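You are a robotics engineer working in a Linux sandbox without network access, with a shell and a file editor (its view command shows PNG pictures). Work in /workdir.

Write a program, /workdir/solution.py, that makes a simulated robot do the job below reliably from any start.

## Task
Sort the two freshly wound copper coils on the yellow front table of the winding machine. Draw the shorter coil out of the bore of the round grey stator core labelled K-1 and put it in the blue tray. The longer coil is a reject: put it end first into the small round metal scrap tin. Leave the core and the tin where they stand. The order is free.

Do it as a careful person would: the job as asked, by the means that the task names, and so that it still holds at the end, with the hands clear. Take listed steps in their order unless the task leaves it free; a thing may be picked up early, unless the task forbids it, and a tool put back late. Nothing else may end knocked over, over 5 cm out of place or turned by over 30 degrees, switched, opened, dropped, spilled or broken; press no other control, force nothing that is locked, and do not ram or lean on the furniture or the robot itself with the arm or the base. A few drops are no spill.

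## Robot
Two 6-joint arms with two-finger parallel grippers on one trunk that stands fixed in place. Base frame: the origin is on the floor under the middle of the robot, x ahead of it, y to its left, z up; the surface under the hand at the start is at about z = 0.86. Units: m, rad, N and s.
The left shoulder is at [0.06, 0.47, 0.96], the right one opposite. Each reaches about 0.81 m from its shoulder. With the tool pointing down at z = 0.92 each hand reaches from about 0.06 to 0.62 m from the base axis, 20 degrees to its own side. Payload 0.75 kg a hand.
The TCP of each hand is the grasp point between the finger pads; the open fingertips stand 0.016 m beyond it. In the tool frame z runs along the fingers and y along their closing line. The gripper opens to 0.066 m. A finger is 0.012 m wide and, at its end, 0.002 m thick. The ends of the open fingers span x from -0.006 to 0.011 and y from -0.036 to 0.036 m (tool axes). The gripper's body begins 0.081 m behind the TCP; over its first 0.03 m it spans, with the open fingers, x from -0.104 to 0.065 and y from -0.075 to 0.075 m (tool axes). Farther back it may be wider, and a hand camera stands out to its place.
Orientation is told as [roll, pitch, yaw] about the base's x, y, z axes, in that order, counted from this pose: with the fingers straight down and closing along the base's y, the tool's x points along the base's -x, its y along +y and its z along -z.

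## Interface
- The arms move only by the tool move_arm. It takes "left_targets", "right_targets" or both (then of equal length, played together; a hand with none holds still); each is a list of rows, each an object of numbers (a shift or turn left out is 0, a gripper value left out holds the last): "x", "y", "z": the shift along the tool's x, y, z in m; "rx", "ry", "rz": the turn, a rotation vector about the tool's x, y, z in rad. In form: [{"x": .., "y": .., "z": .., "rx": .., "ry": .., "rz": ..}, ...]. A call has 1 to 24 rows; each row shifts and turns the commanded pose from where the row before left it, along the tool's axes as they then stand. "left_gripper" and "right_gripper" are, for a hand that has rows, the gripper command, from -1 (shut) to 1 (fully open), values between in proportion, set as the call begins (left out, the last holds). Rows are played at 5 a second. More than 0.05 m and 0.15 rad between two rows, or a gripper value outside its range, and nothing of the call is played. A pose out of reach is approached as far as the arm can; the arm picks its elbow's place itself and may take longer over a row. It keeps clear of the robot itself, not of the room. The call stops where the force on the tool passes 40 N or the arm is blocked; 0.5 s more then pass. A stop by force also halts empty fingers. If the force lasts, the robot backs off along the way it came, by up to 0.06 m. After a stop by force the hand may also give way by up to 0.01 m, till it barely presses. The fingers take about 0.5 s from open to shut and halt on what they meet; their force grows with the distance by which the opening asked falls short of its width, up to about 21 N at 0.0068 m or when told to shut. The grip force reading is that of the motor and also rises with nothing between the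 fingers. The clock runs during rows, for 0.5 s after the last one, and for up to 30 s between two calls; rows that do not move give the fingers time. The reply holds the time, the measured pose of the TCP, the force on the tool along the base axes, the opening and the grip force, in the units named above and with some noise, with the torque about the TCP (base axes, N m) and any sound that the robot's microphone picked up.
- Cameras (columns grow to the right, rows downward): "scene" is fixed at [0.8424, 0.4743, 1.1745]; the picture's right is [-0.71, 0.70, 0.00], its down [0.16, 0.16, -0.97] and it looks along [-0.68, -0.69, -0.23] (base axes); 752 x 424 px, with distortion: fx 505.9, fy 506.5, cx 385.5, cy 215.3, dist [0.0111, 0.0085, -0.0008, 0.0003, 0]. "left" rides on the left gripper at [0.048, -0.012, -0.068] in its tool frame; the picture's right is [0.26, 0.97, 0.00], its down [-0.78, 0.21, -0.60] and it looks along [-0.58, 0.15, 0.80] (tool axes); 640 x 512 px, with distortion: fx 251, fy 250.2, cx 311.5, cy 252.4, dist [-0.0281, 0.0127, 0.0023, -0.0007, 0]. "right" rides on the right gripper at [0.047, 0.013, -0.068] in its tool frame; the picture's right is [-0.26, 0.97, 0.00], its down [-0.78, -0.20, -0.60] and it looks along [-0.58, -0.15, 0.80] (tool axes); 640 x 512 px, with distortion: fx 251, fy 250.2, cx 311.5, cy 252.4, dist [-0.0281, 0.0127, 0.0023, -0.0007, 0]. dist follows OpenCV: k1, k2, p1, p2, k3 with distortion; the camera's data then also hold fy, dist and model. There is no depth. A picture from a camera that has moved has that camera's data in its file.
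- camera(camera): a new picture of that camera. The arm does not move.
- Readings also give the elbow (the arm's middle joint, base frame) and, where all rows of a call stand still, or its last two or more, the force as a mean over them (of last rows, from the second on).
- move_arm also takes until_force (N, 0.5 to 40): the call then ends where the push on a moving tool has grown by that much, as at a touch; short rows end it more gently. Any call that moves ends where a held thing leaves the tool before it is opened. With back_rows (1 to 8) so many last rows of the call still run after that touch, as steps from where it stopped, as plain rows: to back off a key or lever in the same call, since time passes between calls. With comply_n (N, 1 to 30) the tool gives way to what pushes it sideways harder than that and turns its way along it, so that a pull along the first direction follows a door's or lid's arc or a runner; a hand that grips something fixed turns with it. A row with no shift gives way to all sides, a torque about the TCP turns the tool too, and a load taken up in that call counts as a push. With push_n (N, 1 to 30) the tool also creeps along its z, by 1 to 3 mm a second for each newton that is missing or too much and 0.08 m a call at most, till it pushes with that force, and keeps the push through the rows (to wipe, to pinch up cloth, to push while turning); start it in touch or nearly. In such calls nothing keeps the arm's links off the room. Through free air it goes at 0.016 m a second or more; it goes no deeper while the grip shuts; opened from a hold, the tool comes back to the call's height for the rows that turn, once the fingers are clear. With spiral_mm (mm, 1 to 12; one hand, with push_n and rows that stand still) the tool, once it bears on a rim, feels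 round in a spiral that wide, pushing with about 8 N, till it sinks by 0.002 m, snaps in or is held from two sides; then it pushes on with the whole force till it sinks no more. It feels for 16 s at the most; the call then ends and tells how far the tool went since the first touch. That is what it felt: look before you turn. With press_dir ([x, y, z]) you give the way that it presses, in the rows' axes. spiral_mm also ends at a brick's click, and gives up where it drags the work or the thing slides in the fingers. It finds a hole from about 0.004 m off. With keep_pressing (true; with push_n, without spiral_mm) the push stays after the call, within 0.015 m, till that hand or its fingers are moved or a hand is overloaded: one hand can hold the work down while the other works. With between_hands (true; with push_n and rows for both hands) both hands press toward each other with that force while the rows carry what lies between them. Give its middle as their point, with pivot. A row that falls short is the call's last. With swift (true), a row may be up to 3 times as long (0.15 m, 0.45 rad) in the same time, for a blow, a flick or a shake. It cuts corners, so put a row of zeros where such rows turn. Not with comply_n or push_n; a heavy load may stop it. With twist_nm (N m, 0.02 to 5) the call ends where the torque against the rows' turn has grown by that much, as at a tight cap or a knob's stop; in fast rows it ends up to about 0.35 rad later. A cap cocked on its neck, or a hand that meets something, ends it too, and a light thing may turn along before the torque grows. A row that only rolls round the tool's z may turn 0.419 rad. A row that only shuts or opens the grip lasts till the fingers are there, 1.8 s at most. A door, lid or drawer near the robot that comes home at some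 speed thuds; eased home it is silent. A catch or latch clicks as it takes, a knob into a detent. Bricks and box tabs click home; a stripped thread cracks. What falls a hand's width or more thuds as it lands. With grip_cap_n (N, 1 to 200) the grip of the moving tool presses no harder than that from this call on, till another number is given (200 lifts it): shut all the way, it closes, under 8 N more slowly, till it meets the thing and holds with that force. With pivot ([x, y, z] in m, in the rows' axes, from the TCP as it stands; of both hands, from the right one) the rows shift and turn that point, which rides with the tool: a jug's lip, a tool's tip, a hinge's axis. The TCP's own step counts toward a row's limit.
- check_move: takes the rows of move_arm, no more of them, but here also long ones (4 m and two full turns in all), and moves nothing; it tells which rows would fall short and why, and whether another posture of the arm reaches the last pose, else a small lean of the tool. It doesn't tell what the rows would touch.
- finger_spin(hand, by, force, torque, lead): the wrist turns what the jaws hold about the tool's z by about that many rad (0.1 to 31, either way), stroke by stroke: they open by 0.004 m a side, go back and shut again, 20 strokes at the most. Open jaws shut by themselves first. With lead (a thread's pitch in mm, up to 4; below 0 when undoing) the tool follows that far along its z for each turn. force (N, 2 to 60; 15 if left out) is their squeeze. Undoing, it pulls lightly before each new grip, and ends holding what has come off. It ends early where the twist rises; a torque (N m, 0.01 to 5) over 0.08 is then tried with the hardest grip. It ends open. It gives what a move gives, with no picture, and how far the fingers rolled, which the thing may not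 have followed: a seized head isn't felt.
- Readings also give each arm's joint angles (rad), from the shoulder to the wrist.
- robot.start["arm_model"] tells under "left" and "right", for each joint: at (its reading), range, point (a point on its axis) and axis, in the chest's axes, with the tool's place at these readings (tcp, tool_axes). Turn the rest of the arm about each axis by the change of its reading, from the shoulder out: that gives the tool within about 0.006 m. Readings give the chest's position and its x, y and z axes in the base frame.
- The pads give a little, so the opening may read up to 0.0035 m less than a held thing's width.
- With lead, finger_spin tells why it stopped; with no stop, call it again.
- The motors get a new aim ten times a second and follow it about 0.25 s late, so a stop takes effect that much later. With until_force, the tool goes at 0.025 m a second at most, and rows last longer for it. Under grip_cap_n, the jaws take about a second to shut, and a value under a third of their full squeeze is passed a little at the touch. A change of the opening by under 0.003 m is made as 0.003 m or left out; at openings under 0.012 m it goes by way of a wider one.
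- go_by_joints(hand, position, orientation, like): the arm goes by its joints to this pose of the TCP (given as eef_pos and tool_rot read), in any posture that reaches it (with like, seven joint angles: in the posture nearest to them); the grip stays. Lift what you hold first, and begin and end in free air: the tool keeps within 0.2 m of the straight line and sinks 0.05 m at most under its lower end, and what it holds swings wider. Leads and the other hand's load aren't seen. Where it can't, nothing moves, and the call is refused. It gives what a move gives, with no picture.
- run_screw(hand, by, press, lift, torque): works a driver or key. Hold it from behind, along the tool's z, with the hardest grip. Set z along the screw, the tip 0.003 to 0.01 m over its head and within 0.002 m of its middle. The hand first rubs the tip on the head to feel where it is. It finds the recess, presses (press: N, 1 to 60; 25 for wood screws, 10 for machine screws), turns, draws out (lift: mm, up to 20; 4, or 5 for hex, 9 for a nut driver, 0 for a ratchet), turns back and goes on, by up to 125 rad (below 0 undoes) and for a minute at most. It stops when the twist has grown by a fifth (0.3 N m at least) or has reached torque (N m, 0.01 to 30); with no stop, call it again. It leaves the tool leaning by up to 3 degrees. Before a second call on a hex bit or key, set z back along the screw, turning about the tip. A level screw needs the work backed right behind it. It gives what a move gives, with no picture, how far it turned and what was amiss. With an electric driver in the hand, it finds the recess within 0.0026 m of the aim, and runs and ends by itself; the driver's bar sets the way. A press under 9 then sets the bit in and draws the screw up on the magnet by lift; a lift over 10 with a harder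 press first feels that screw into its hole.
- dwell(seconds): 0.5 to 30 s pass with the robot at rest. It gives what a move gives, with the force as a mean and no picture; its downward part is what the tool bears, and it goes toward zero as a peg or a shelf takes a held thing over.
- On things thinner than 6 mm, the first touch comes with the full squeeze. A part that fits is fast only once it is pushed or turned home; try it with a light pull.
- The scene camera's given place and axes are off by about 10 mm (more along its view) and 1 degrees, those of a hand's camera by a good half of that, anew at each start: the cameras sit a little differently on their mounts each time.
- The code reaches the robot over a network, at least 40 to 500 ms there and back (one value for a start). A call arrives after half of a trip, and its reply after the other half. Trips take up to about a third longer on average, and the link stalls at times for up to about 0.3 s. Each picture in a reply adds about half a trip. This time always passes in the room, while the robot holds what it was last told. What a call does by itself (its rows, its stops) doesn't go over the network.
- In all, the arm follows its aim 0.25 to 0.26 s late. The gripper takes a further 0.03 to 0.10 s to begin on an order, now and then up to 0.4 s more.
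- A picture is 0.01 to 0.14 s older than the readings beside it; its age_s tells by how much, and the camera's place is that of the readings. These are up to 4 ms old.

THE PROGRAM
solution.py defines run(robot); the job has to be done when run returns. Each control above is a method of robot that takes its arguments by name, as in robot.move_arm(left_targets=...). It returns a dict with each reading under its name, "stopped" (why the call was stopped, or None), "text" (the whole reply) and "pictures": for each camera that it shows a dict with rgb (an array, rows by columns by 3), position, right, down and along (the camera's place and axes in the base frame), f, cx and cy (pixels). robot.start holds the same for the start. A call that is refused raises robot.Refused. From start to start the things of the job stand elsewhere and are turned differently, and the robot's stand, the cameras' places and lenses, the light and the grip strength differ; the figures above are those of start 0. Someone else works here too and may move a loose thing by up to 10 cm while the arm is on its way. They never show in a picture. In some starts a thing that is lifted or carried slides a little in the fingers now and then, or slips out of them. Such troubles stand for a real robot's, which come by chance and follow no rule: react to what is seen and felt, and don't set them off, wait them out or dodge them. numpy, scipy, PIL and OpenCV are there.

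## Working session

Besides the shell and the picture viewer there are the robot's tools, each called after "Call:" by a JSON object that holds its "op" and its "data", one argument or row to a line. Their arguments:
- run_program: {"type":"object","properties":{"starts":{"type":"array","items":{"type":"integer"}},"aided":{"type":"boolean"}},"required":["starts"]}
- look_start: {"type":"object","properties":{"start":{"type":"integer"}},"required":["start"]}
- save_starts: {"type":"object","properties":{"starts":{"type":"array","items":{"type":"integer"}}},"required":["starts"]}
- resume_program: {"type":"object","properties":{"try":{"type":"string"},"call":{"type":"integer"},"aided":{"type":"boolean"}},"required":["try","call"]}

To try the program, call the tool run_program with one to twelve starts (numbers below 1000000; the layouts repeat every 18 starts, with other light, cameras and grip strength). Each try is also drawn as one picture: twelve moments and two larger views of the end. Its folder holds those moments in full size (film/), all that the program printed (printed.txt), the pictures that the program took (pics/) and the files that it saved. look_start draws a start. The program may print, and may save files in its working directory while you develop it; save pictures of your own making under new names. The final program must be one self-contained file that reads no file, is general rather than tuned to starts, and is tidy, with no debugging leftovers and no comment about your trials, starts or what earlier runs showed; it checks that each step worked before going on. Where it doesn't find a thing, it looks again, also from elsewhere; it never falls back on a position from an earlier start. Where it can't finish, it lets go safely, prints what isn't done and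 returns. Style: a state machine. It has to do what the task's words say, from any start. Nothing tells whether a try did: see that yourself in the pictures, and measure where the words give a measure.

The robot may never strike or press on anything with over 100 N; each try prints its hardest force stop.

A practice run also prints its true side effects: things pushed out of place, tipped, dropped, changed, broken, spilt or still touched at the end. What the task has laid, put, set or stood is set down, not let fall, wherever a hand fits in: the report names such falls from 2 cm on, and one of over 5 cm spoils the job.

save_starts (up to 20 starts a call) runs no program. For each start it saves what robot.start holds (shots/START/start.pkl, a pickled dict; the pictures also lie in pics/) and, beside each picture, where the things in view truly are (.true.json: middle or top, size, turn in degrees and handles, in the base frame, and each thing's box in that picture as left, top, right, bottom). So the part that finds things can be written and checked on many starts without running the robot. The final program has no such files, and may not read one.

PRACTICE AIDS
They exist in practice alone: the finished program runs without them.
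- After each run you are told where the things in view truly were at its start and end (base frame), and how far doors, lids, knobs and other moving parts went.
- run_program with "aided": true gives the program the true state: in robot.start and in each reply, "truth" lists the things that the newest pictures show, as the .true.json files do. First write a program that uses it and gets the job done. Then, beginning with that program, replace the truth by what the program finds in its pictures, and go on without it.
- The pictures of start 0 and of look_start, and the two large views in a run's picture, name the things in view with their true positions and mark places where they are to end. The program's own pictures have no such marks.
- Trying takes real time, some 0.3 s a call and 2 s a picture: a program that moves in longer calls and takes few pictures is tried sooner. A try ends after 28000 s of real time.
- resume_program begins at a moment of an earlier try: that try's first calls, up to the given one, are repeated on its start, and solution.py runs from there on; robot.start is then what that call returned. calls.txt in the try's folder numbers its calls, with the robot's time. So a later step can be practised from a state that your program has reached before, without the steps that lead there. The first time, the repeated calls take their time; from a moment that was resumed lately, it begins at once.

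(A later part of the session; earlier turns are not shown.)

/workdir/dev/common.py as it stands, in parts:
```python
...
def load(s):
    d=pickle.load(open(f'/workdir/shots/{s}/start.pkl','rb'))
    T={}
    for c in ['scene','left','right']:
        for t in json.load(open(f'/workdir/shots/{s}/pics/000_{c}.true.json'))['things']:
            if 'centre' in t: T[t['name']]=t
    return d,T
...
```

Call:
{"op": "run_program", "data": {
  "starts": [100,101,102,103,104,105,106,107,108],
  "aided": false
}}

```text
start 100: the program ran to its end; ended at 175 s after 60 calls; force stops 0; side effects: none; picture: runs/014_start100/film.png
truly, at the start (base frame, m): short copper coil middle [0.367, 0.02, 0.892], turned -90.0 degrees; coil tray top [0.52, 0.05, 0.863], turned -92.0 degrees; tall copper coil middle [0.39, -0.229, 0.876], turned -90.0 degrees; scrap tin middle [0.375, -0.107, 0.887], turned -23.0 degrees; bare stator core middle [0.37, 0.02, 0.88], turned -90.0 degrees; coil tray middle [0.52, 0.05, 0.874], turned -90.0 degrees; start button middle [0.562, -0.385, 0.925], slid to -0.0 (shut 0.0, open 0.005); station dial middle [0.622, -0.382, 0.926], turned to 0.0 degrees (shut 0.0, open 150.0); index button middle [0.562, -0.46, 0.925], slid to -0.0 (shut 0.0, open 0.005)
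truly, at the end (base frame, m): short copper coil middle [0.524, 0.042, 0.882], turned 21.0 degrees; coil tray top [0.52, 0.05, 0.863], turned -92.0 degrees; tall copper coil middle [0.373, -0.103, 0.898], turned -156.0 degrees; scrap tin middle [0.375, -0.107, 0.887], turned -23.0 degrees; start button middle [0.562, -0.385, 0.925], slid to -0.0 (shut 0.0, open 0.005); index button middle [0.562, -0.46, 0.925], slid to -0.0 (shut 0.0, open 0.005); bare stator core middle [0.37, 0.02, 0.88], turned -90.0 degrees
truly, parts that move: start button slides from 0 (shut) to 5 (open) mm: -0 at the start, -0 to -0 on the way, -0 at the end; station dial turns from 0 (shut) to 150 (open) degrees: 0 at the start, 0 to 0 on the way, 0 at the end; index button slides from 0 (shut) to 5 (open) mm: -0 at the start, -0 to -0 on the way, -0 at the end; turns dial turns from 0 (shut) to 120 (open) degrees: 60 at the start, 60 to 60 on the way, 60 at the end; air valve turns from 0 (shut) to 90 (open) degrees: 90 at the start, 90 to 90 on the way, 90 at the end

start 101: the program ran to its end; ended at 147 s after 48 calls; force stops 0; side effects: none; picture: runs/014_start101/film.png
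truly, at the start (base frame, m): short copper coil middle [0.367, 0.07, 0.892], turned -90.0 degrees; coil tray top [0.524, 0.094, 0.863], turned 75.0 degrees; tall copper coil middle [0.39, -0.179, 0.876], turned -90.0 degrees; scrap tin middle [0.362, -0.057, 0.887], turned -115.0 degrees; bare stator core middle [0.37, 0.07, 0.88], turned -90.0 degrees; coil tray middle [0.524, 0.094, 0.874], turned 77.0 degrees; start button middle [0.562, -0.335, 0.925], slid to -0.0 (shut 0.0, open 0.005)
truly, at the end (base frame, m): short copper coil middle [0.525, 0.086, 0.882], turned 1.0 degrees; coil tray top [0.524, 0.094, 0.863], turned 75.0 degrees; tall copper coil middle [0.364, -0.054, 0.898], turned 161.0 degrees; scrap tin middle [0.362, -0.059, 0.887], turned -114.0 degrees; bare stator core middle [0.37, 0.07, 0.88], turned -90.0 degrees; start button middle [0.562, -0.335, 0.925], slid to -0.0 (shut 0.0, open 0.005); index button middle [0.562, -0.41, 0.925], slid to -0.0 (shut 0.0, open 0.005); reset button middle [0.562, -0.485, 0.925], slid to -0.0 (shut 0.0, open 0.005); station dial middle [0.622, -0.332, 0.926], turned to 0.0 degrees (shut 0.0, open 150.0); turns dial middle [0.622, -0.407, 0.926], turned to 60.0 degrees (shut 0.0, open 120.0); coil tray middle [0.524, 0.094, 0.874], turned 77.0 degrees; air valve middle [0.294, -0.44, 0.675], turned to 90.0 degrees (shut 0.0, open 90.0); forms switch middle [0.622, -0.482, 0.926], turned to 0.0 degrees (shut 0.0, open 90.0); sponge middle [0.63, 0.3, 0.876]
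truly, parts that move: start button slides from 0 (shut) to 5 (open) mm: -0 at the start, -0 to -0 on the way, -0 at the end; index button slides from 0 (shut) to 5 (open) mm: -0 at the start, -0 to -0 on the way, -0 at the end; station dial turns from 0 (shut) to 150 (open) degrees: 0 at the start, 0 to 0 on the way, 0 at the end; reset button slides from 0 (shut) to 5 (open) mm: -0 at the start, -0 to -0 on the way, -0 at the end; turns dial turns from 0 (shut) to 120 (open) degrees: 60 at the start, 60 to 60 on the way, 60 at the end; air valve turns from 0 (shut) to 90 (open) degrees: 90 at the start, 90 to 90 on the way, 90 at the end; forms switch turns from 0 (shut) to 90 (open) degrees: 0 at the start, 0 to 0 on the way, 0 at the end; emergency stop slides from 0 (shut) to 9 (open) mm: 0 at the start, 0 to 0 on the way, 0 at the end

start 102: the program ran to its end; ended at 166 s after 53 calls; force stops 0; side effects: none; picture: runs/014_start102/film.png
truly, at the start (base frame, m): short copper coil middle [0.317, 0.07, 0.892], turned -90.0 degrees; coil tray top [0.47, 0.1, 0.863], turned -92.0 degrees; tall copper coil middle [0.34, -0.179, 0.876], turned -90.0 degrees; scrap tin middle [0.353, -0.079, 0.887], turned -63.0 degrees; bare stator core middle [0.32, 0.07, 0.88], turned -90.0 degrees; coil tray middle [0.47, 0.1, 0.874], turned -90.0 degrees; station dial middle [0.572, -0.332, 0.926], turned to 0.0 degrees (shut 0.0, open 150.0); sponge middle [0.58, 0.3, 0.876]; index button middle [0.512, -0.41, 0.925], slid to -0.0 (shut 0.0, open 0.005)
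truly, at the end (base frame, m): short copper coil middle [0.473, 0.092, 0.882], turned 1.0 degrees; coil tray top [0.47, 0.1, 0.863], turned -92.0 degrees; tall copper coil middle [0.293, -0.086, 0.9], turned 165.0 degrees; scrap tin middle [0.291, -0.091, 0.887], turned -67.0 degrees; bare stator core middle [0.32, 0.07, 0.88], turned -90.0 degrees; station dial middle [0.572, -0.332, 0.926], turned to 0.0 degrees (shut 0.0, open 150.0); coil tray middle [0.47, 0.1, 0.874], turned -90.0 degrees; sponge middle [0.58, 0.3, 0.876]
truly, parts that move: station dial turns from 0 (shut) to 150 (open) degrees: 0 at the start, 0 to 0 on the way, 0 at the end; index button slides from 0 (shut) to 5 (open) mm: -0 at the start, -0 to -0 on the way, -0 at the end; forms switch turns from 0 (shut) to 90 (open) degrees: 0 at the start, 0 to 0 on the way, 0 at the end; clamps switch turns from 0 (shut) to 90 (open) degrees: 0 at the start, 0 to 0 on the way, 0 at the end; start button slides from 0 (shut) to 5 (open) mm: -0 at the start, -0 to -0 on the way, -0 at the end; turns dial turns from 0 (shut) to 120 (open) degrees: 60 at the start, 60 to 60 on the way, 60 at the end

start 103: the program ran to its end; ended at 148 s after 51 calls; force stops 0; side effects: none; picture: runs/014_start103/film.png
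truly, at the start (base frame, m): short copper coil middle [0.367, 0.07, 0.892], turned -90.0 degrees; coil tray top [0.52, 0.107, 0.863], turned 93.0 degrees; tall copper coil middle [0.39, -0.179, 0.876], turned -90.0 degrees; scrap tin middle [0.508, -0.067, 0.887], turned 161.0 degrees; bare stator core middle [0.37, 0.07, 0.88], turned -90.0 degrees; coil tray middle [0.52, 0.107, 0.874], turned 95.0 degrees; start button middle [0.562, -0.335, 0.925], slid to -0.0 (shut 0.0, open 0.005)
truly, at the end (base frame, m): short copper coil middle [0.519, 0.109, 0.882], turned 20.0 degrees; coil tray top [0.52, 0.107, 0.863], turned 93.0 degrees; tall copper coil middle [0.506, -0.062, 0.899], turned 179.0 degrees; scrap tin middle [0.508, -0.068, 0.887], turned 162.0 degrees; bare stator core middle [0.37, 0.07, 0.88], turned -90.0 degrees; start button middle [0.562, -0.335, 0.925], slid to -0.0 (shut 0.0, open 0.005); index button middle [0.562, -0.41, 0.925], slid to -0.0 (shut 0.0, open 0.005); reset button middle [0.562, -0.485, 0.925], slid to -0.0 (shut 0.0, open 0.005); station dial middle [0.622, -0.332, 0.926], turned to 0.0 degrees (shut 0.0, open 150.0); coil tray middle [0.52, 0.107, 0.874], turned 95.0 degrees; turns dial middle [0.622, -0.407, 0.926], turned to 60.0 degrees (shut 0.0, open 120.0); air valve middle [0.294, -0.44, 0.675], turned to 90.0 degrees (shut 0.0, open 90.0); sponge middle [0.63, 0.3, 0.876]; forms switch middle [0.622, -0.482, 0.926], turned to 0.0 degrees (shut 0.0, open 90.0)
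truly, parts that move: start button slides from 0 (shut) to 5 (open) mm: -0 at the start, -0 to -0 on the way, -0 at the end; index button slides from 0 (shut) to 5 (open) mm: -0 at the start, -0 to -0 on the way, -0 at the end; station dial turns from 0 (shut) to 150 (open) degrees: 0 at the start, 0 to 0 on the way, 0 at the end; reset button slides from 0 (shut) to 5 (open) mm: -0 at the start, -0 to -0 on the way, -0 at the end; turns dial turns from 0 (shut) to 120 (open) degrees: 60 at the start, 60 to 60 on the way, 60 at the end; air valve turns from 0 (shut) to 90 (open) degrees: 90 at the start, 90 to 90 on the way, 90 at the end; forms switch turns from 0 (shut) to 90 (open) degrees: 0 at the start, 0 to 0 on the way, 0 at the end

start 104: the program ran to its end; ended at 170 s after 52 calls; force stops 0; side effects: none; picture: runs/014_start104/film.png
truly, at the start (base frame, m): short copper coil middle [0.367, 0.07, 0.892], turned -90.0 degrees; coil tray top [0.52, 0.1, 0.863], turned -92.0 degrees; tall copper coil middle [0.39, -0.179, 0.876], turned -90.0 degrees; scrap tin middle [0.439, -0.093, 0.887], turned 106.0 degrees; bare stator core middle [0.37, 0.07, 0.88], turned -90.0 degrees; coil tray middle [0.52, 0.1, 0.874], turned -90.0 degrees; start button middle [0.562, -0.335, 0.925], slid to -0.0 (shut 0.0, open 0.005)
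truly, at the end (base frame, m): short copper coil middle [0.519, 0.095, 0.882], turned 22.0 degrees; coil tray top [0.52, 0.1, 0.863], turned -92.0 degrees; tall copper coil middle [0.441, -0.089, 0.898], turned 151.0 degrees; scrap tin middle [0.439, -0.094, 0.887], turned 106.0 degrees; bare stator core middle [0.37, 0.07, 0.88], turned -90.0 degrees; coil tray middle [0.52, 0.1, 0.874], turned -90.0 degrees; air valve middle [0.294, -0.44, 0.675], turned to 90.0 degrees (shut 0.0, open 90.0); sponge middle [0.63, 0.3, 0.876]
truly, parts that move: start button slides from 0 (shut) to 5 (open) mm: -0 at the start, -0 to -0 on the way, -0 at the end; index button slides from 0 (shut) to 5 (open) mm: -0 at the start, -0 to -0 on the way, -0 at the end; station dial turns from 0 (shut) to 150 (open) degrees: 0 at the start, 0 to 0 on the way, 0 at the end; turns dial turns from 0 (shut) to 120 (open) degrees: 60 at the start, 60 to 60 on the way, 60 at the end; air valve turns from 0 (shut) to 90 (open) degrees: 90 at the start, 90 to 90 on the way, 90 at the end; emergency stop slides from 0 (shut) to 9 (open) mm: 0 at the start, 0 to 0 on the way, 0 at the end; forms switch turns from 0 (shut) to 90 (open) degrees: 0 at the start, 0 to 0 on the way, 0 at the end; reset button slides from 0 (shut) to 5 (open) mm: -0 at the start, -0 to -0 on the way, -0 at the end

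start 105: the program ran to its end; ended at 144 s after 48 calls; force stops 0; side effects: none; picture: runs/014_start105/film.png
truly, at the start (base frame, m): short copper coil middle [0.367, 0.12, 0.892], turned -90.0 degrees; coil tray top [0.52, 0.15, 0.863], turned -92.0 degrees; tall copper coil middle [0.39, -0.129, 0.876], turned -90.0 degrees; scrap tin middle [0.498, -0.111, 0.887], turned -94.0 degrees; bare stator core middle [0.37, 0.12, 0.88], turned -90.0 degrees; coil tray middle [0.52, 0.15, 0.874], turned -90.0 degrees; start button middle [0.562, -0.285, 0.925], slid to -0.0 (shut 0.0, open 0.005); station dial middle [0.622, -0.282, 0.926], turned to 0.0 degrees (shut 0.0, open 150.0)
truly, at the end (base frame, m): short copper coil middle [0.522, 0.139, 0.882], turned 20.0 degrees; coil tray top [0.52, 0.15, 0.863], turned -92.0 degrees; tall copper coil middle [0.498, -0.106, 0.898], turned 179.0 degrees; scrap tin middle [0.498, -0.111, 0.887], turned -94.0 degrees; bare stator core middle [0.37, 0.12, 0.88], turned -90.0 degrees; coil tray middle [0.52, 0.15, 0.874], turned -90.0 degrees; air valve middle [0.294, -0.39, 0.675], turned to 90.0 degrees (shut 0.0, open 90.0); sponge middle [0.63, 0.35, 0.876]
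truly, parts that move: start button slides from 0 (shut) to 5 (open) mm: -0 at the start, -0 to -0 on the way, -0 at the end; station dial turns from 0 (shut) to 150 (open) degrees: 0 at the start, 0 to 0 on the way, 0 at the end; turns dial turns from 0 (shut) to 120 (open) degrees: 60 at the start, 60 to 60 on the way, 60 at the end; emergency stop slides from 0 (shut) to 9 (open) mm: 0 at the start, 0 to 0 on the way, 0 at the end; air valve turns from 0 (shut) to 90 (open) degrees: 90 at the start, 90 to 90 on the way, 90 at the end; index button slides from 0 (shut) to 5 (open) mm: -0 at the start, -0 to -0 on the way, -0 at the end; forms switch turns from 0 (shut) to 90 (open) degrees: 0 at the start, 0 to 0 on the way, 0 at the end; clamps switch turns from 0 (shut) to 90 (open) degrees: 0 at the start, 0 to 0 on the way, 0 at the end

start 106: the program ran to its end; ended at 198 s after 69 calls; force stops 0; side effects: none; picture: runs/014_start106/film.png
truly, at the start (base frame, m): short copper coil middle [0.367, 0.02, 0.892], turned -90.0 degrees; coil tray top [0.52, 0.05, 0.863], turned -92.0 degrees; tall copper coil middle [0.39, -0.229, 0.876], turned -90.0 degrees; scrap tin middle [0.524, -0.229, 0.887], turned 94.0 degrees; bare stator core middle [0.37, 0.02, 0.88], turned -90.0 degrees; coil tray middle [0.52, 0.05, 0.874], turned -90.0 degrees; start button middle [0.562, -0.385, 0.925], slid to -0.0 (shut 0.0, open 0.005); station dial middle [0.622, -0.382, 0.926], turned to 0.0 degrees (shut 0.0, open 150.0); index button middle [0.562, -0.46, 0.925], slid to -0.0 (shut 0.0, open 0.005)
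truly, at the end (base frame, m): short copper coil middle [0.521, 0.043, 0.882], turned 22.0 degrees; coil tray top [0.52, 0.05, 0.863], turned -92.0 degrees; tall copper coil middle [0.526, -0.225, 0.898], turned 167.0 degrees; scrap tin middle [0.525, -0.23, 0.887], turned 94.0 degrees; start button middle [0.562, -0.385, 0.925], slid to -0.0 (shut 0.0, open 0.005); index button middle [0.562, -0.46, 0.925], slid to -0.0 (shut 0.0, open 0.005); bare stator core middle [0.37, 0.02, 0.88], turned -90.0 degrees; station dial middle [0.622, -0.382, 0.926], turned to 0.0 degrees (shut 0.0, open 150.0); reset button middle [0.562, -0.535, 0.925], slid to -0.0 (shut 0.0, open 0.005); turns dial middle [0.622, -0.457, 0.926], turned to 60.0 degrees (shut 0.0, open 120.0); sponge middle [0.63, 0.25, 0.876]; coil tray middle [0.52, 0.05, 0.874], turned -90.0 degrees
truly, parts that move: start button slides from 0 (shut) to 5 (open) mm: -0 at the start, -0 to -0 on the way, -0 at the end; station dial turns from 0 (shut) to 150 (open) degrees: 0 at the start, 0 to 0 on the way, 0 at the end; index button slides from 0 (shut) to 5 (open) mm: -0 at the start, -0 to -0 on the way, -0 at the end; reset button slides from 0 (shut) to 5 (open) mm: -0 at the start, -0 to -0 on the way, -0 at the end; turns dial turns from 0 (shut) to 120 (open) degrees: 60 at the start, 60 to 60 on the way, 60 at the end; air valve turns from 0 (shut) to 90 (open) degrees: 90 at the start, 90 to 90 on the way, 90 at the end; forms switch turns from 0 (shut) to 90 (open) degrees: 0 at the start, 0 to 0 on the way, 0 at the end; clamps switch turns from 0 (shut) to 90 (open) degrees: 0 at the start, 0 to 0 on the way, 0 at the end
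lift: stopped in row 6 (right hand): the held thing left the tool; the commanded pose is now the measured one

start 107: the program ran to its end; ended at 161 s after 48 calls; force stops 0; side effects: none; picture: runs/014_start107/film.png
truly, at the start (base frame, m): short copper coil middle [0.317, 0.07, 0.892], turned -90.0 degrees; coil tray top [0.47, 0.1, 0.863], turned -92.0 degrees; tall copper coil middle [0.34, -0.179, 0.876], turned -90.0 degrees; scrap tin middle [0.464, -0.07, 0.887], turned 123.0 degrees; bare stator core middle [0.32, 0.07, 0.88], turned -90.0 degrees; coil tray middle [0.47, 0.1, 0.874], turned -90.0 degrees; start button middle [0.512, -0.335, 0.925], slid to -0.0 (shut 0.0, open 0.005); station dial middle [0.572, -0.332, 0.926], turned to 0.0 degrees (shut 0.0, open 150.0); index button middle [0.512, -0.41, 0.925], slid to -0.0 (shut 0.0, open 0.005); turns dial middle [0.572, -0.407, 0.926], turned to 60.0 degrees (shut 0.0, open 120.0); reset button middle [0.512, -0.485, 0.925], slid to -0.0 (shut 0.0, open 0.005); sponge middle [0.58, 0.3, 0.876]; forms switch middle [0.572, -0.482, 0.926], turned to 0.0 degrees (shut 0.0, open 90.0)
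truly, at the end (base frame, m): short copper coil middle [0.467, 0.094, 0.882], turned -19.0 degrees; coil tray top [0.47, 0.1, 0.863], turned -92.0 degrees; tall copper coil middle [0.466, -0.067, 0.898], turned 162.0 degrees; scrap tin middle [0.464, -0.071, 0.887], turned 123.0 degrees; start button middle [0.512, -0.335, 0.925], slid to -0.0 (shut 0.0, open 0.005); index button middle [0.512, -0.41, 0.925], slid to -0.0 (shut 0.0, open 0.005); bare stator core middle [0.32, 0.07, 0.88], turned -90.0 degrees; reset button middle [0.512, -0.485, 0.925], slid to -0.0 (shut 0.0, open 0.005); station dial middle [0.572, -0.332, 0.926], turned to 0.0 degrees (shut 0.0, open 150.0); turns dial middle [0.572, -0.407, 0.926], turned to 60.0 degrees (shut 0.0, open 120.0); coil tray middle [0.47, 0.1, 0.874], turned -90.0 degrees; sponge middle [0.58, 0.3, 0.876]; forms switch middle [0.572, -0.482, 0.926], turned to 0.0 degrees (shut 0.0, open 90.0); emergency stop middle [0.51, -0.615, 0.949], slid to 0.0 (shut 0.0, open 0.009); clamps switch middle [0.572, -0.557, 0.926], turned to 0.0 degrees (shut 0.0, open 90.0)
truly, parts that move: start button slides from 0 (shut) to 5 (open) mm: -0 at the start, -0 to -0 on the way, -0 at the end; station dial turns from 0 (shut) to 150 (open) degrees: 0 at the start, 0 to 0 on the way, 0 at the end; index button slides from 0 (shut) to 5 (open) mm: -0 at the start, -0 to -0 on the way, -0 at the end; turns dial turns from 0 (shut) to 120 (open) degrees: 60 at the start, 60 to 60 on the way, 60 at the end; reset button slides from 0 (shut) to 5 (open) mm: -0 at the start, -0 to -0 on the way, -0 at the end; forms switch turns from 0 (shut) to 90 (open) degrees: 0 at the start, 0 to 0 on the way, 0 at the end; emergency stop slides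 from 0 (shut) to 9 (open) mm: 0 at the start, 0 to 0 on the way, 0 at the end; clamps switch turns from 0 (shut) to 90 (open) degrees: 0 at the start, 0 to 0 on the way, 0 at the end

start 108: the program ran to its end; ended at 155 s after 53 calls; force stops 0; side effects: none; picture: runs/014_start108/film.png
truly, at the start (base frame, m): short copper coil middle [0.367, 0.02, 0.892], turned -90.0 degrees; coil tray top [0.52, 0.05, 0.863], turned -92.0 degrees; tall copper coil middle [0.39, -0.229, 0.876], turned -90.0 degrees; scrap tin middle [0.402, -0.147, 0.887], turned -11.0 degrees; bare stator core middle [0.37, 0.02, 0.88], turned -90.0 degrees; coil tray middle [0.52, 0.05, 0.874], turned -90.0 degrees; start button middle [0.562, -0.385, 0.925], slid to -0.0 (shut 0.0, open 0.005); index button middle [0.562, -0.46, 0.925], slid to -0.0 (shut 0.0, open 0.005); station dial middle [0.622, -0.382, 0.926], turned to 0.0 degrees (shut 0.0, open 150.0)
truly, at the end (base frame, m): short copper coil middle [0.521, 0.043, 0.882], turned 18.0 degrees; coil tray top [0.52, 0.05, 0.863], turned -92.0 degrees; tall copper coil middle [0.404, -0.143, 0.898], turned 155.0 degrees; scrap tin middle [0.402, -0.147, 0.887], turned -10.0 degrees; start button middle [0.562, -0.385, 0.925], slid to -0.0 (shut 0.0, open 0.005); bare stator core middle [0.37, 0.02, 0.88], turned -90.0 degrees; index button middle [0.562, -0.46, 0.925], slid to -0.0 (shut 0.0, open 0.005); reset button middle [0.562, -0.535, 0.925], slid to -0.0 (shut 0.0, open 0.005); station dial middle [0.622, -0.382, 0.926], turned to 0.0 degrees (shut 0.0, open 150.0); turns dial middle [0.622, -0.457, 0.926], turned to 60.0 degrees (shut 0.0, open 120.0); coil tray middle [0.52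, 0.05, 0.874], turned -90.0 degrees; sponge middle [0.63, 0.25, 0.876]
truly, parts that move: start button slides from 0 (shut) to 5 (open) mm: -0 at the start, -0 to -0 on the way, -0 at the end; index button slides from 0 (shut) to 5 (open) mm: -0 at the start, -0 to -0 on the way, -0 at the end; station dial turns from 0 (shut) to 150 (open) degrees: 0 at the start, 0 to 0 on the way, 0 at the end; reset button slides from 0 (shut) to 5 (open) mm: -0 at the start, -0 to -0 on the way, -0 at the end; turns dial turns from 0 (shut) to 120 (open) degrees: 60 at the start, 60 to 60 on the way, 60 at the end; air valve turns from 0 (shut) to 90 (open) degrees: 90 at the start, 90 to 90 on the way, 90 at the end; forms switch turns from 0 (shut) to 90 (open) degrees: 0 at the start, 0 to 0 on the way, 0 at the end; clamps switch turns from 0 (shut) to 90 (open) degrees: 0 at the start, 0 to 0 on the way, 0 at the end
```

```bash
cd /workdir && cat > dev/mont.py <<'E'
import sys,glob,cv2,numpy as np,os
run=sys.argv[1]
fs=[f for f in sorted(glob.glob(f'/workdir/runs/{run}/pics/*.png')) if 'scene' not in f]
if len(sys.argv)>2: fs=fs[int(sys.argv[2]):int(sys.argv[3])]
ims=[]
for f in fs:
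    im=cv2.resize(cv2.imread(f),(320,256),interpolation=cv2.INTER_AREA)
    cv2.putText(im,os.path.basename(f)[:-4],(2,18),0,0.6,(255,0,255),2);ims.append(im)
while len(ims)%5: ims.append(ims[0]*0)
cv2.imwrite('/workdir/pics/'+run+'.png',np.vstack([np.hstack(ims[i:i+5]) for i in range(0,len(ims),5)]))
E
python dev/mont.py 014_start102; python dev/mont.py 014_start106; python dev/mont.py 014_start100; ls pics | tail -4
```

```text
m_scene_0.png
m_scene_1.png
z.png
z2.png
```

View /workdir/runs/014_start102/film.png

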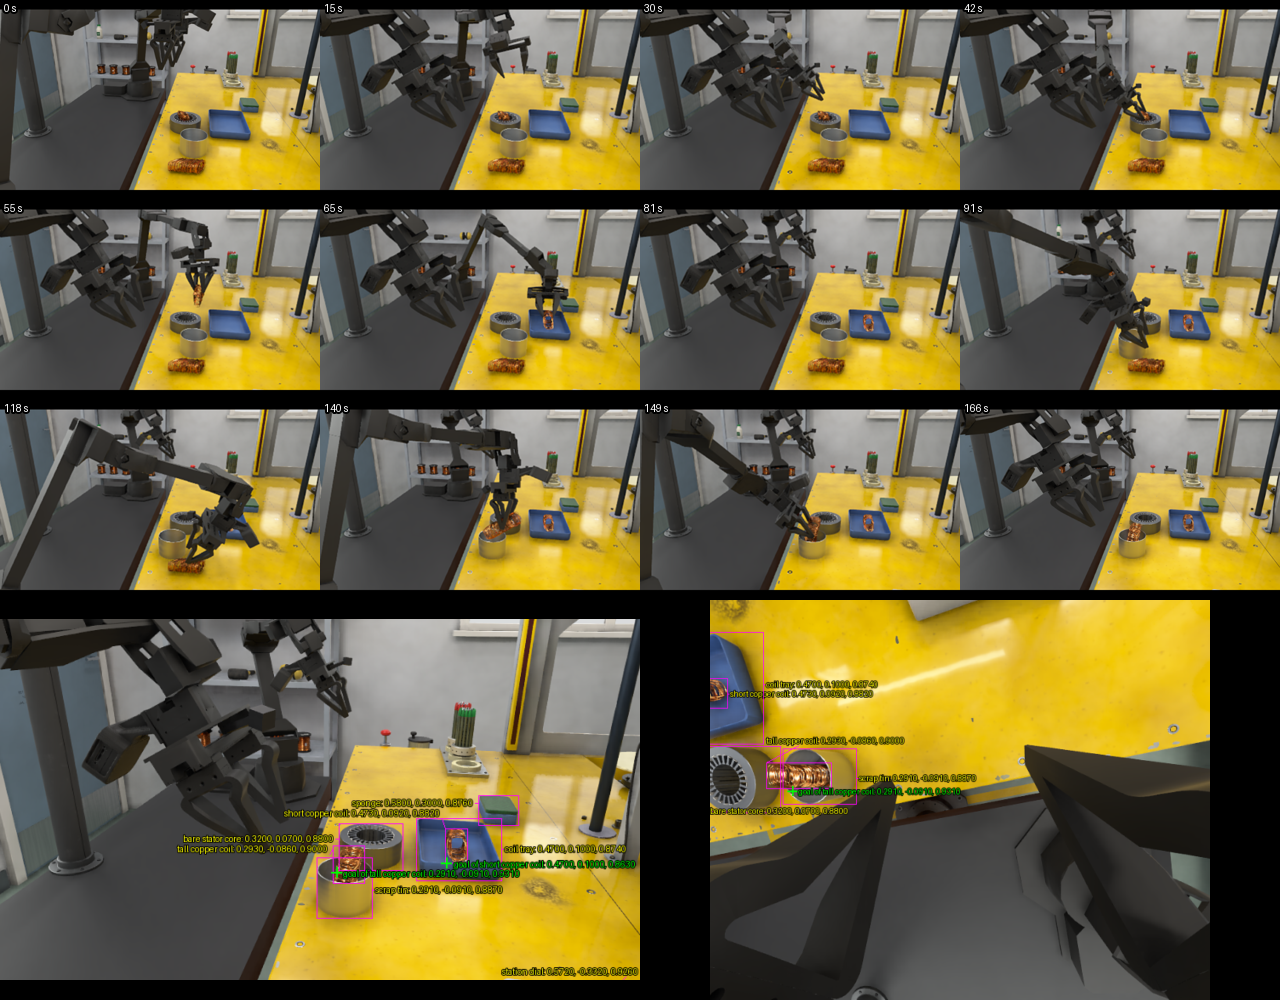

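View /workdir/pics/014_start102.png

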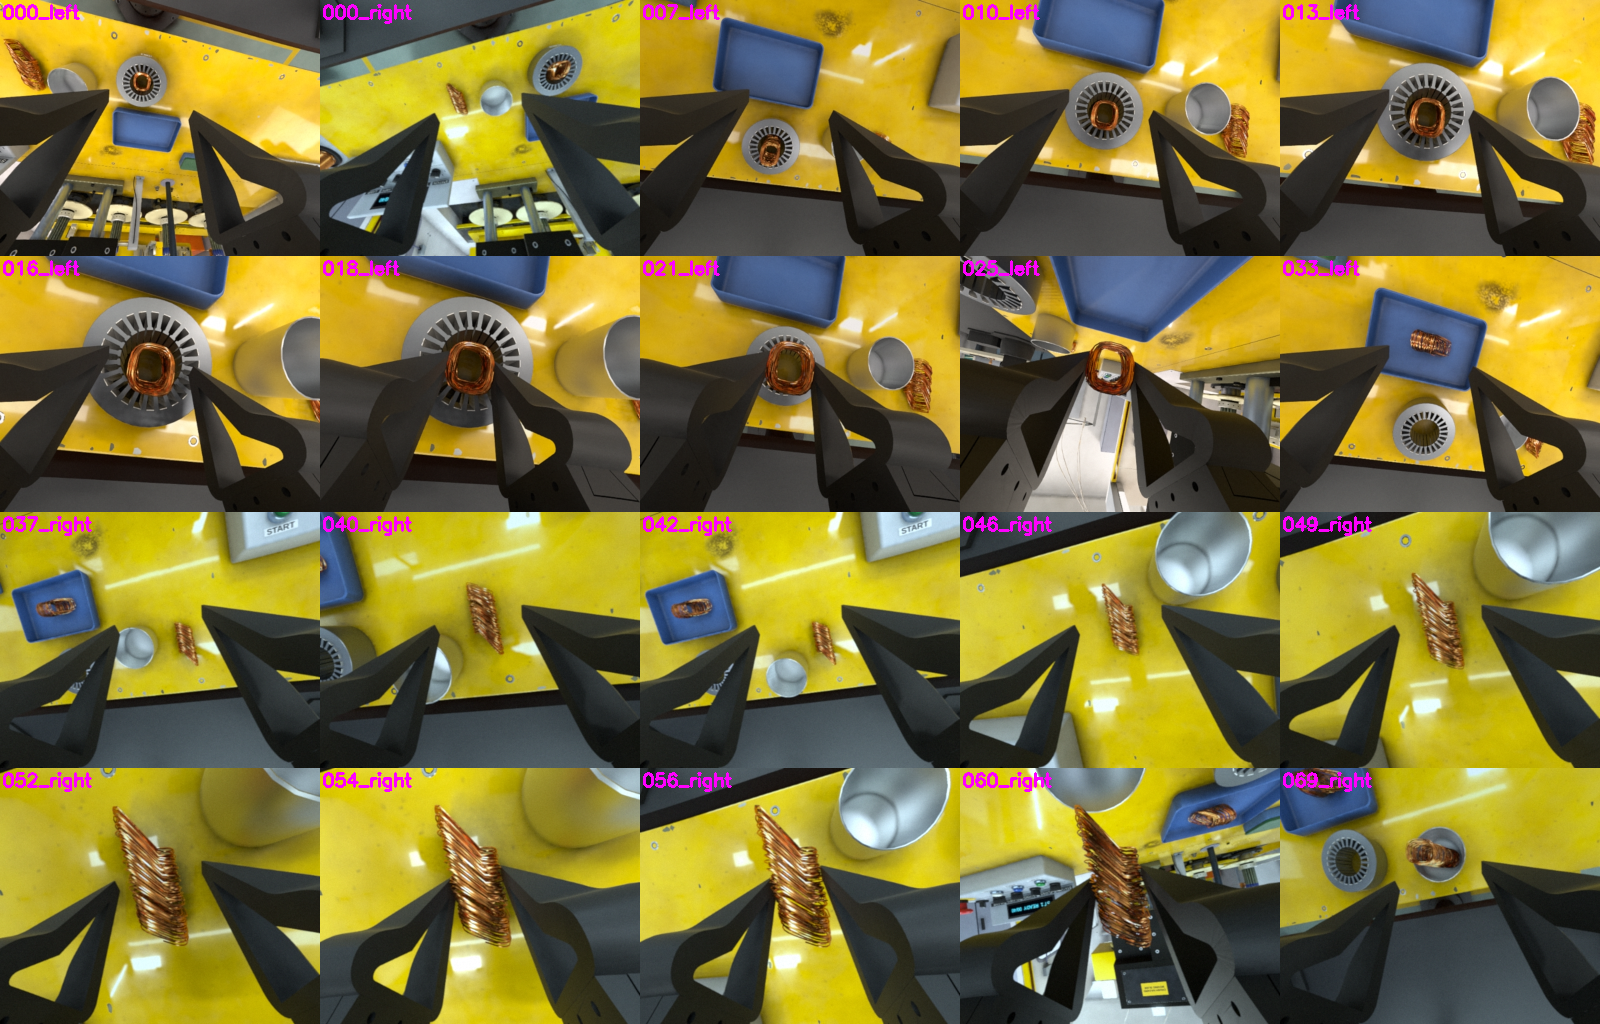

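View /workdir/pics/014_start106.png

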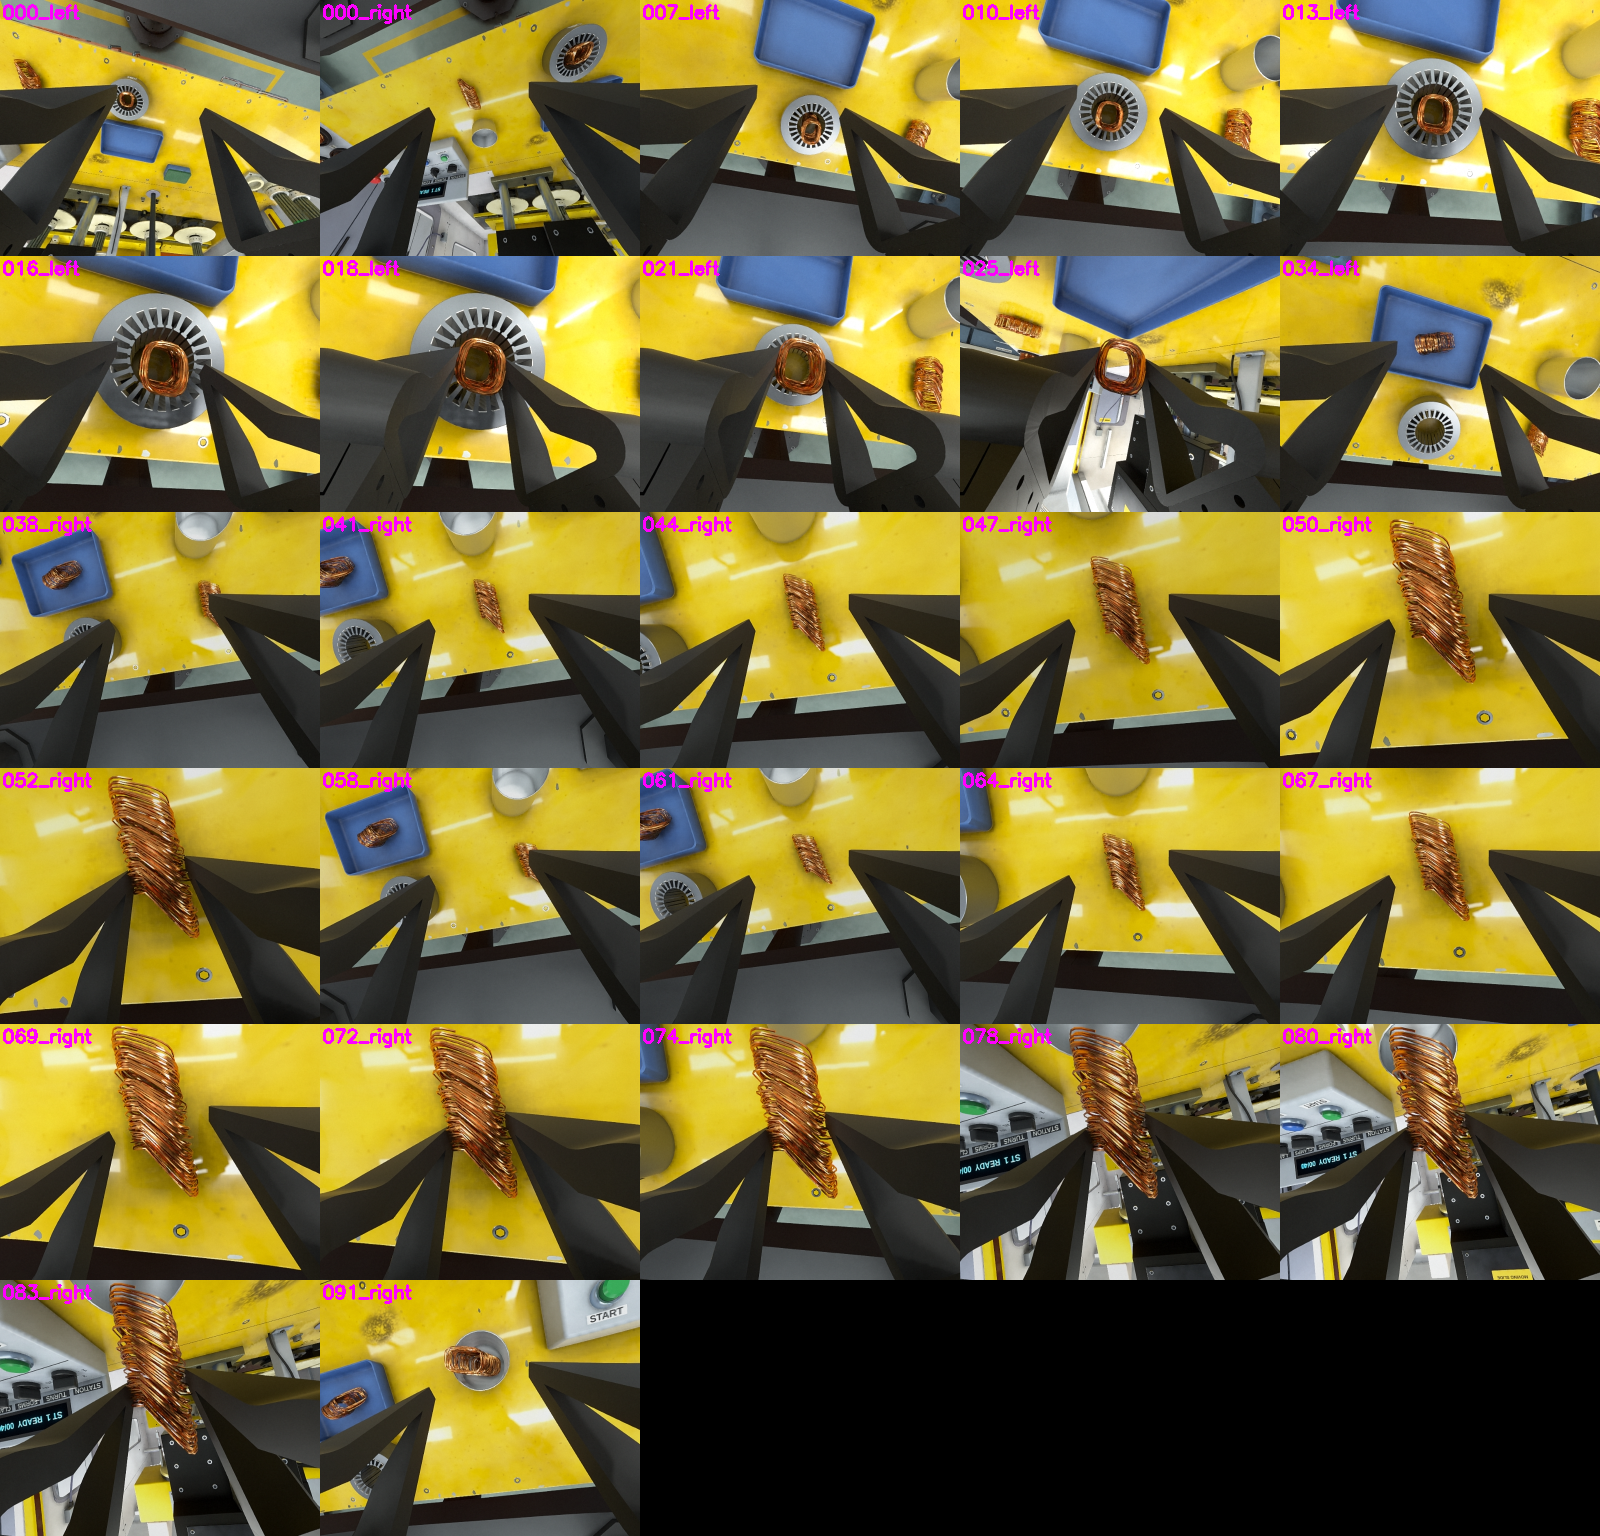

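```bash
cd /workdir/runs/014_start102 && python - <<'E'
import json,numpy as np
for k in ('037','040'):
    d=json.load(open(f'pics/{k}_right.json'))
    d=d.get('camera',d)
    R=np.array([d['right'],d['down'],d['along']]).T
    M=np.array([[-0.26,0.97,0],[-0.78,-0.20,-0.60],[-0.58,-0.15,0.80]]).T
    T=R@M.T; tcp=np.array(d['position'])-T@[0.047,0.013,-0.068]
    print(k,'tcp',tcp.round(3),'fingertips',[(tcp+T@[0,s*0.036,0.016]).round(3) for s in(-1,1)])
E
sed -n 26,34p calls.txt; md5sum /workdir/solution.py
```

```text
037 tcp [ 0.385 -0.148  1.056] fingertips [array([ 0.393, -0.113,  1.042]), array([ 0.393, -0.185,  1.043])]
040 tcp [ 0.33  -0.173  0.963] fingertips [array([ 0.337, -0.137,  0.949]), array([ 0.34 , -0.209,  0.951])]
26 83.7 s move_arm
27 83.8 s camera
28 91.3 s move_arm
29 91.5 s camera
30 94.8 s move_arm
31 94.9 s camera
32 105.3 s move_arm
33 109.1 s move_arm
34 109.2 s camera
7034fd2899577ba6faadd0e98c454089  /workdir/solution.py
```

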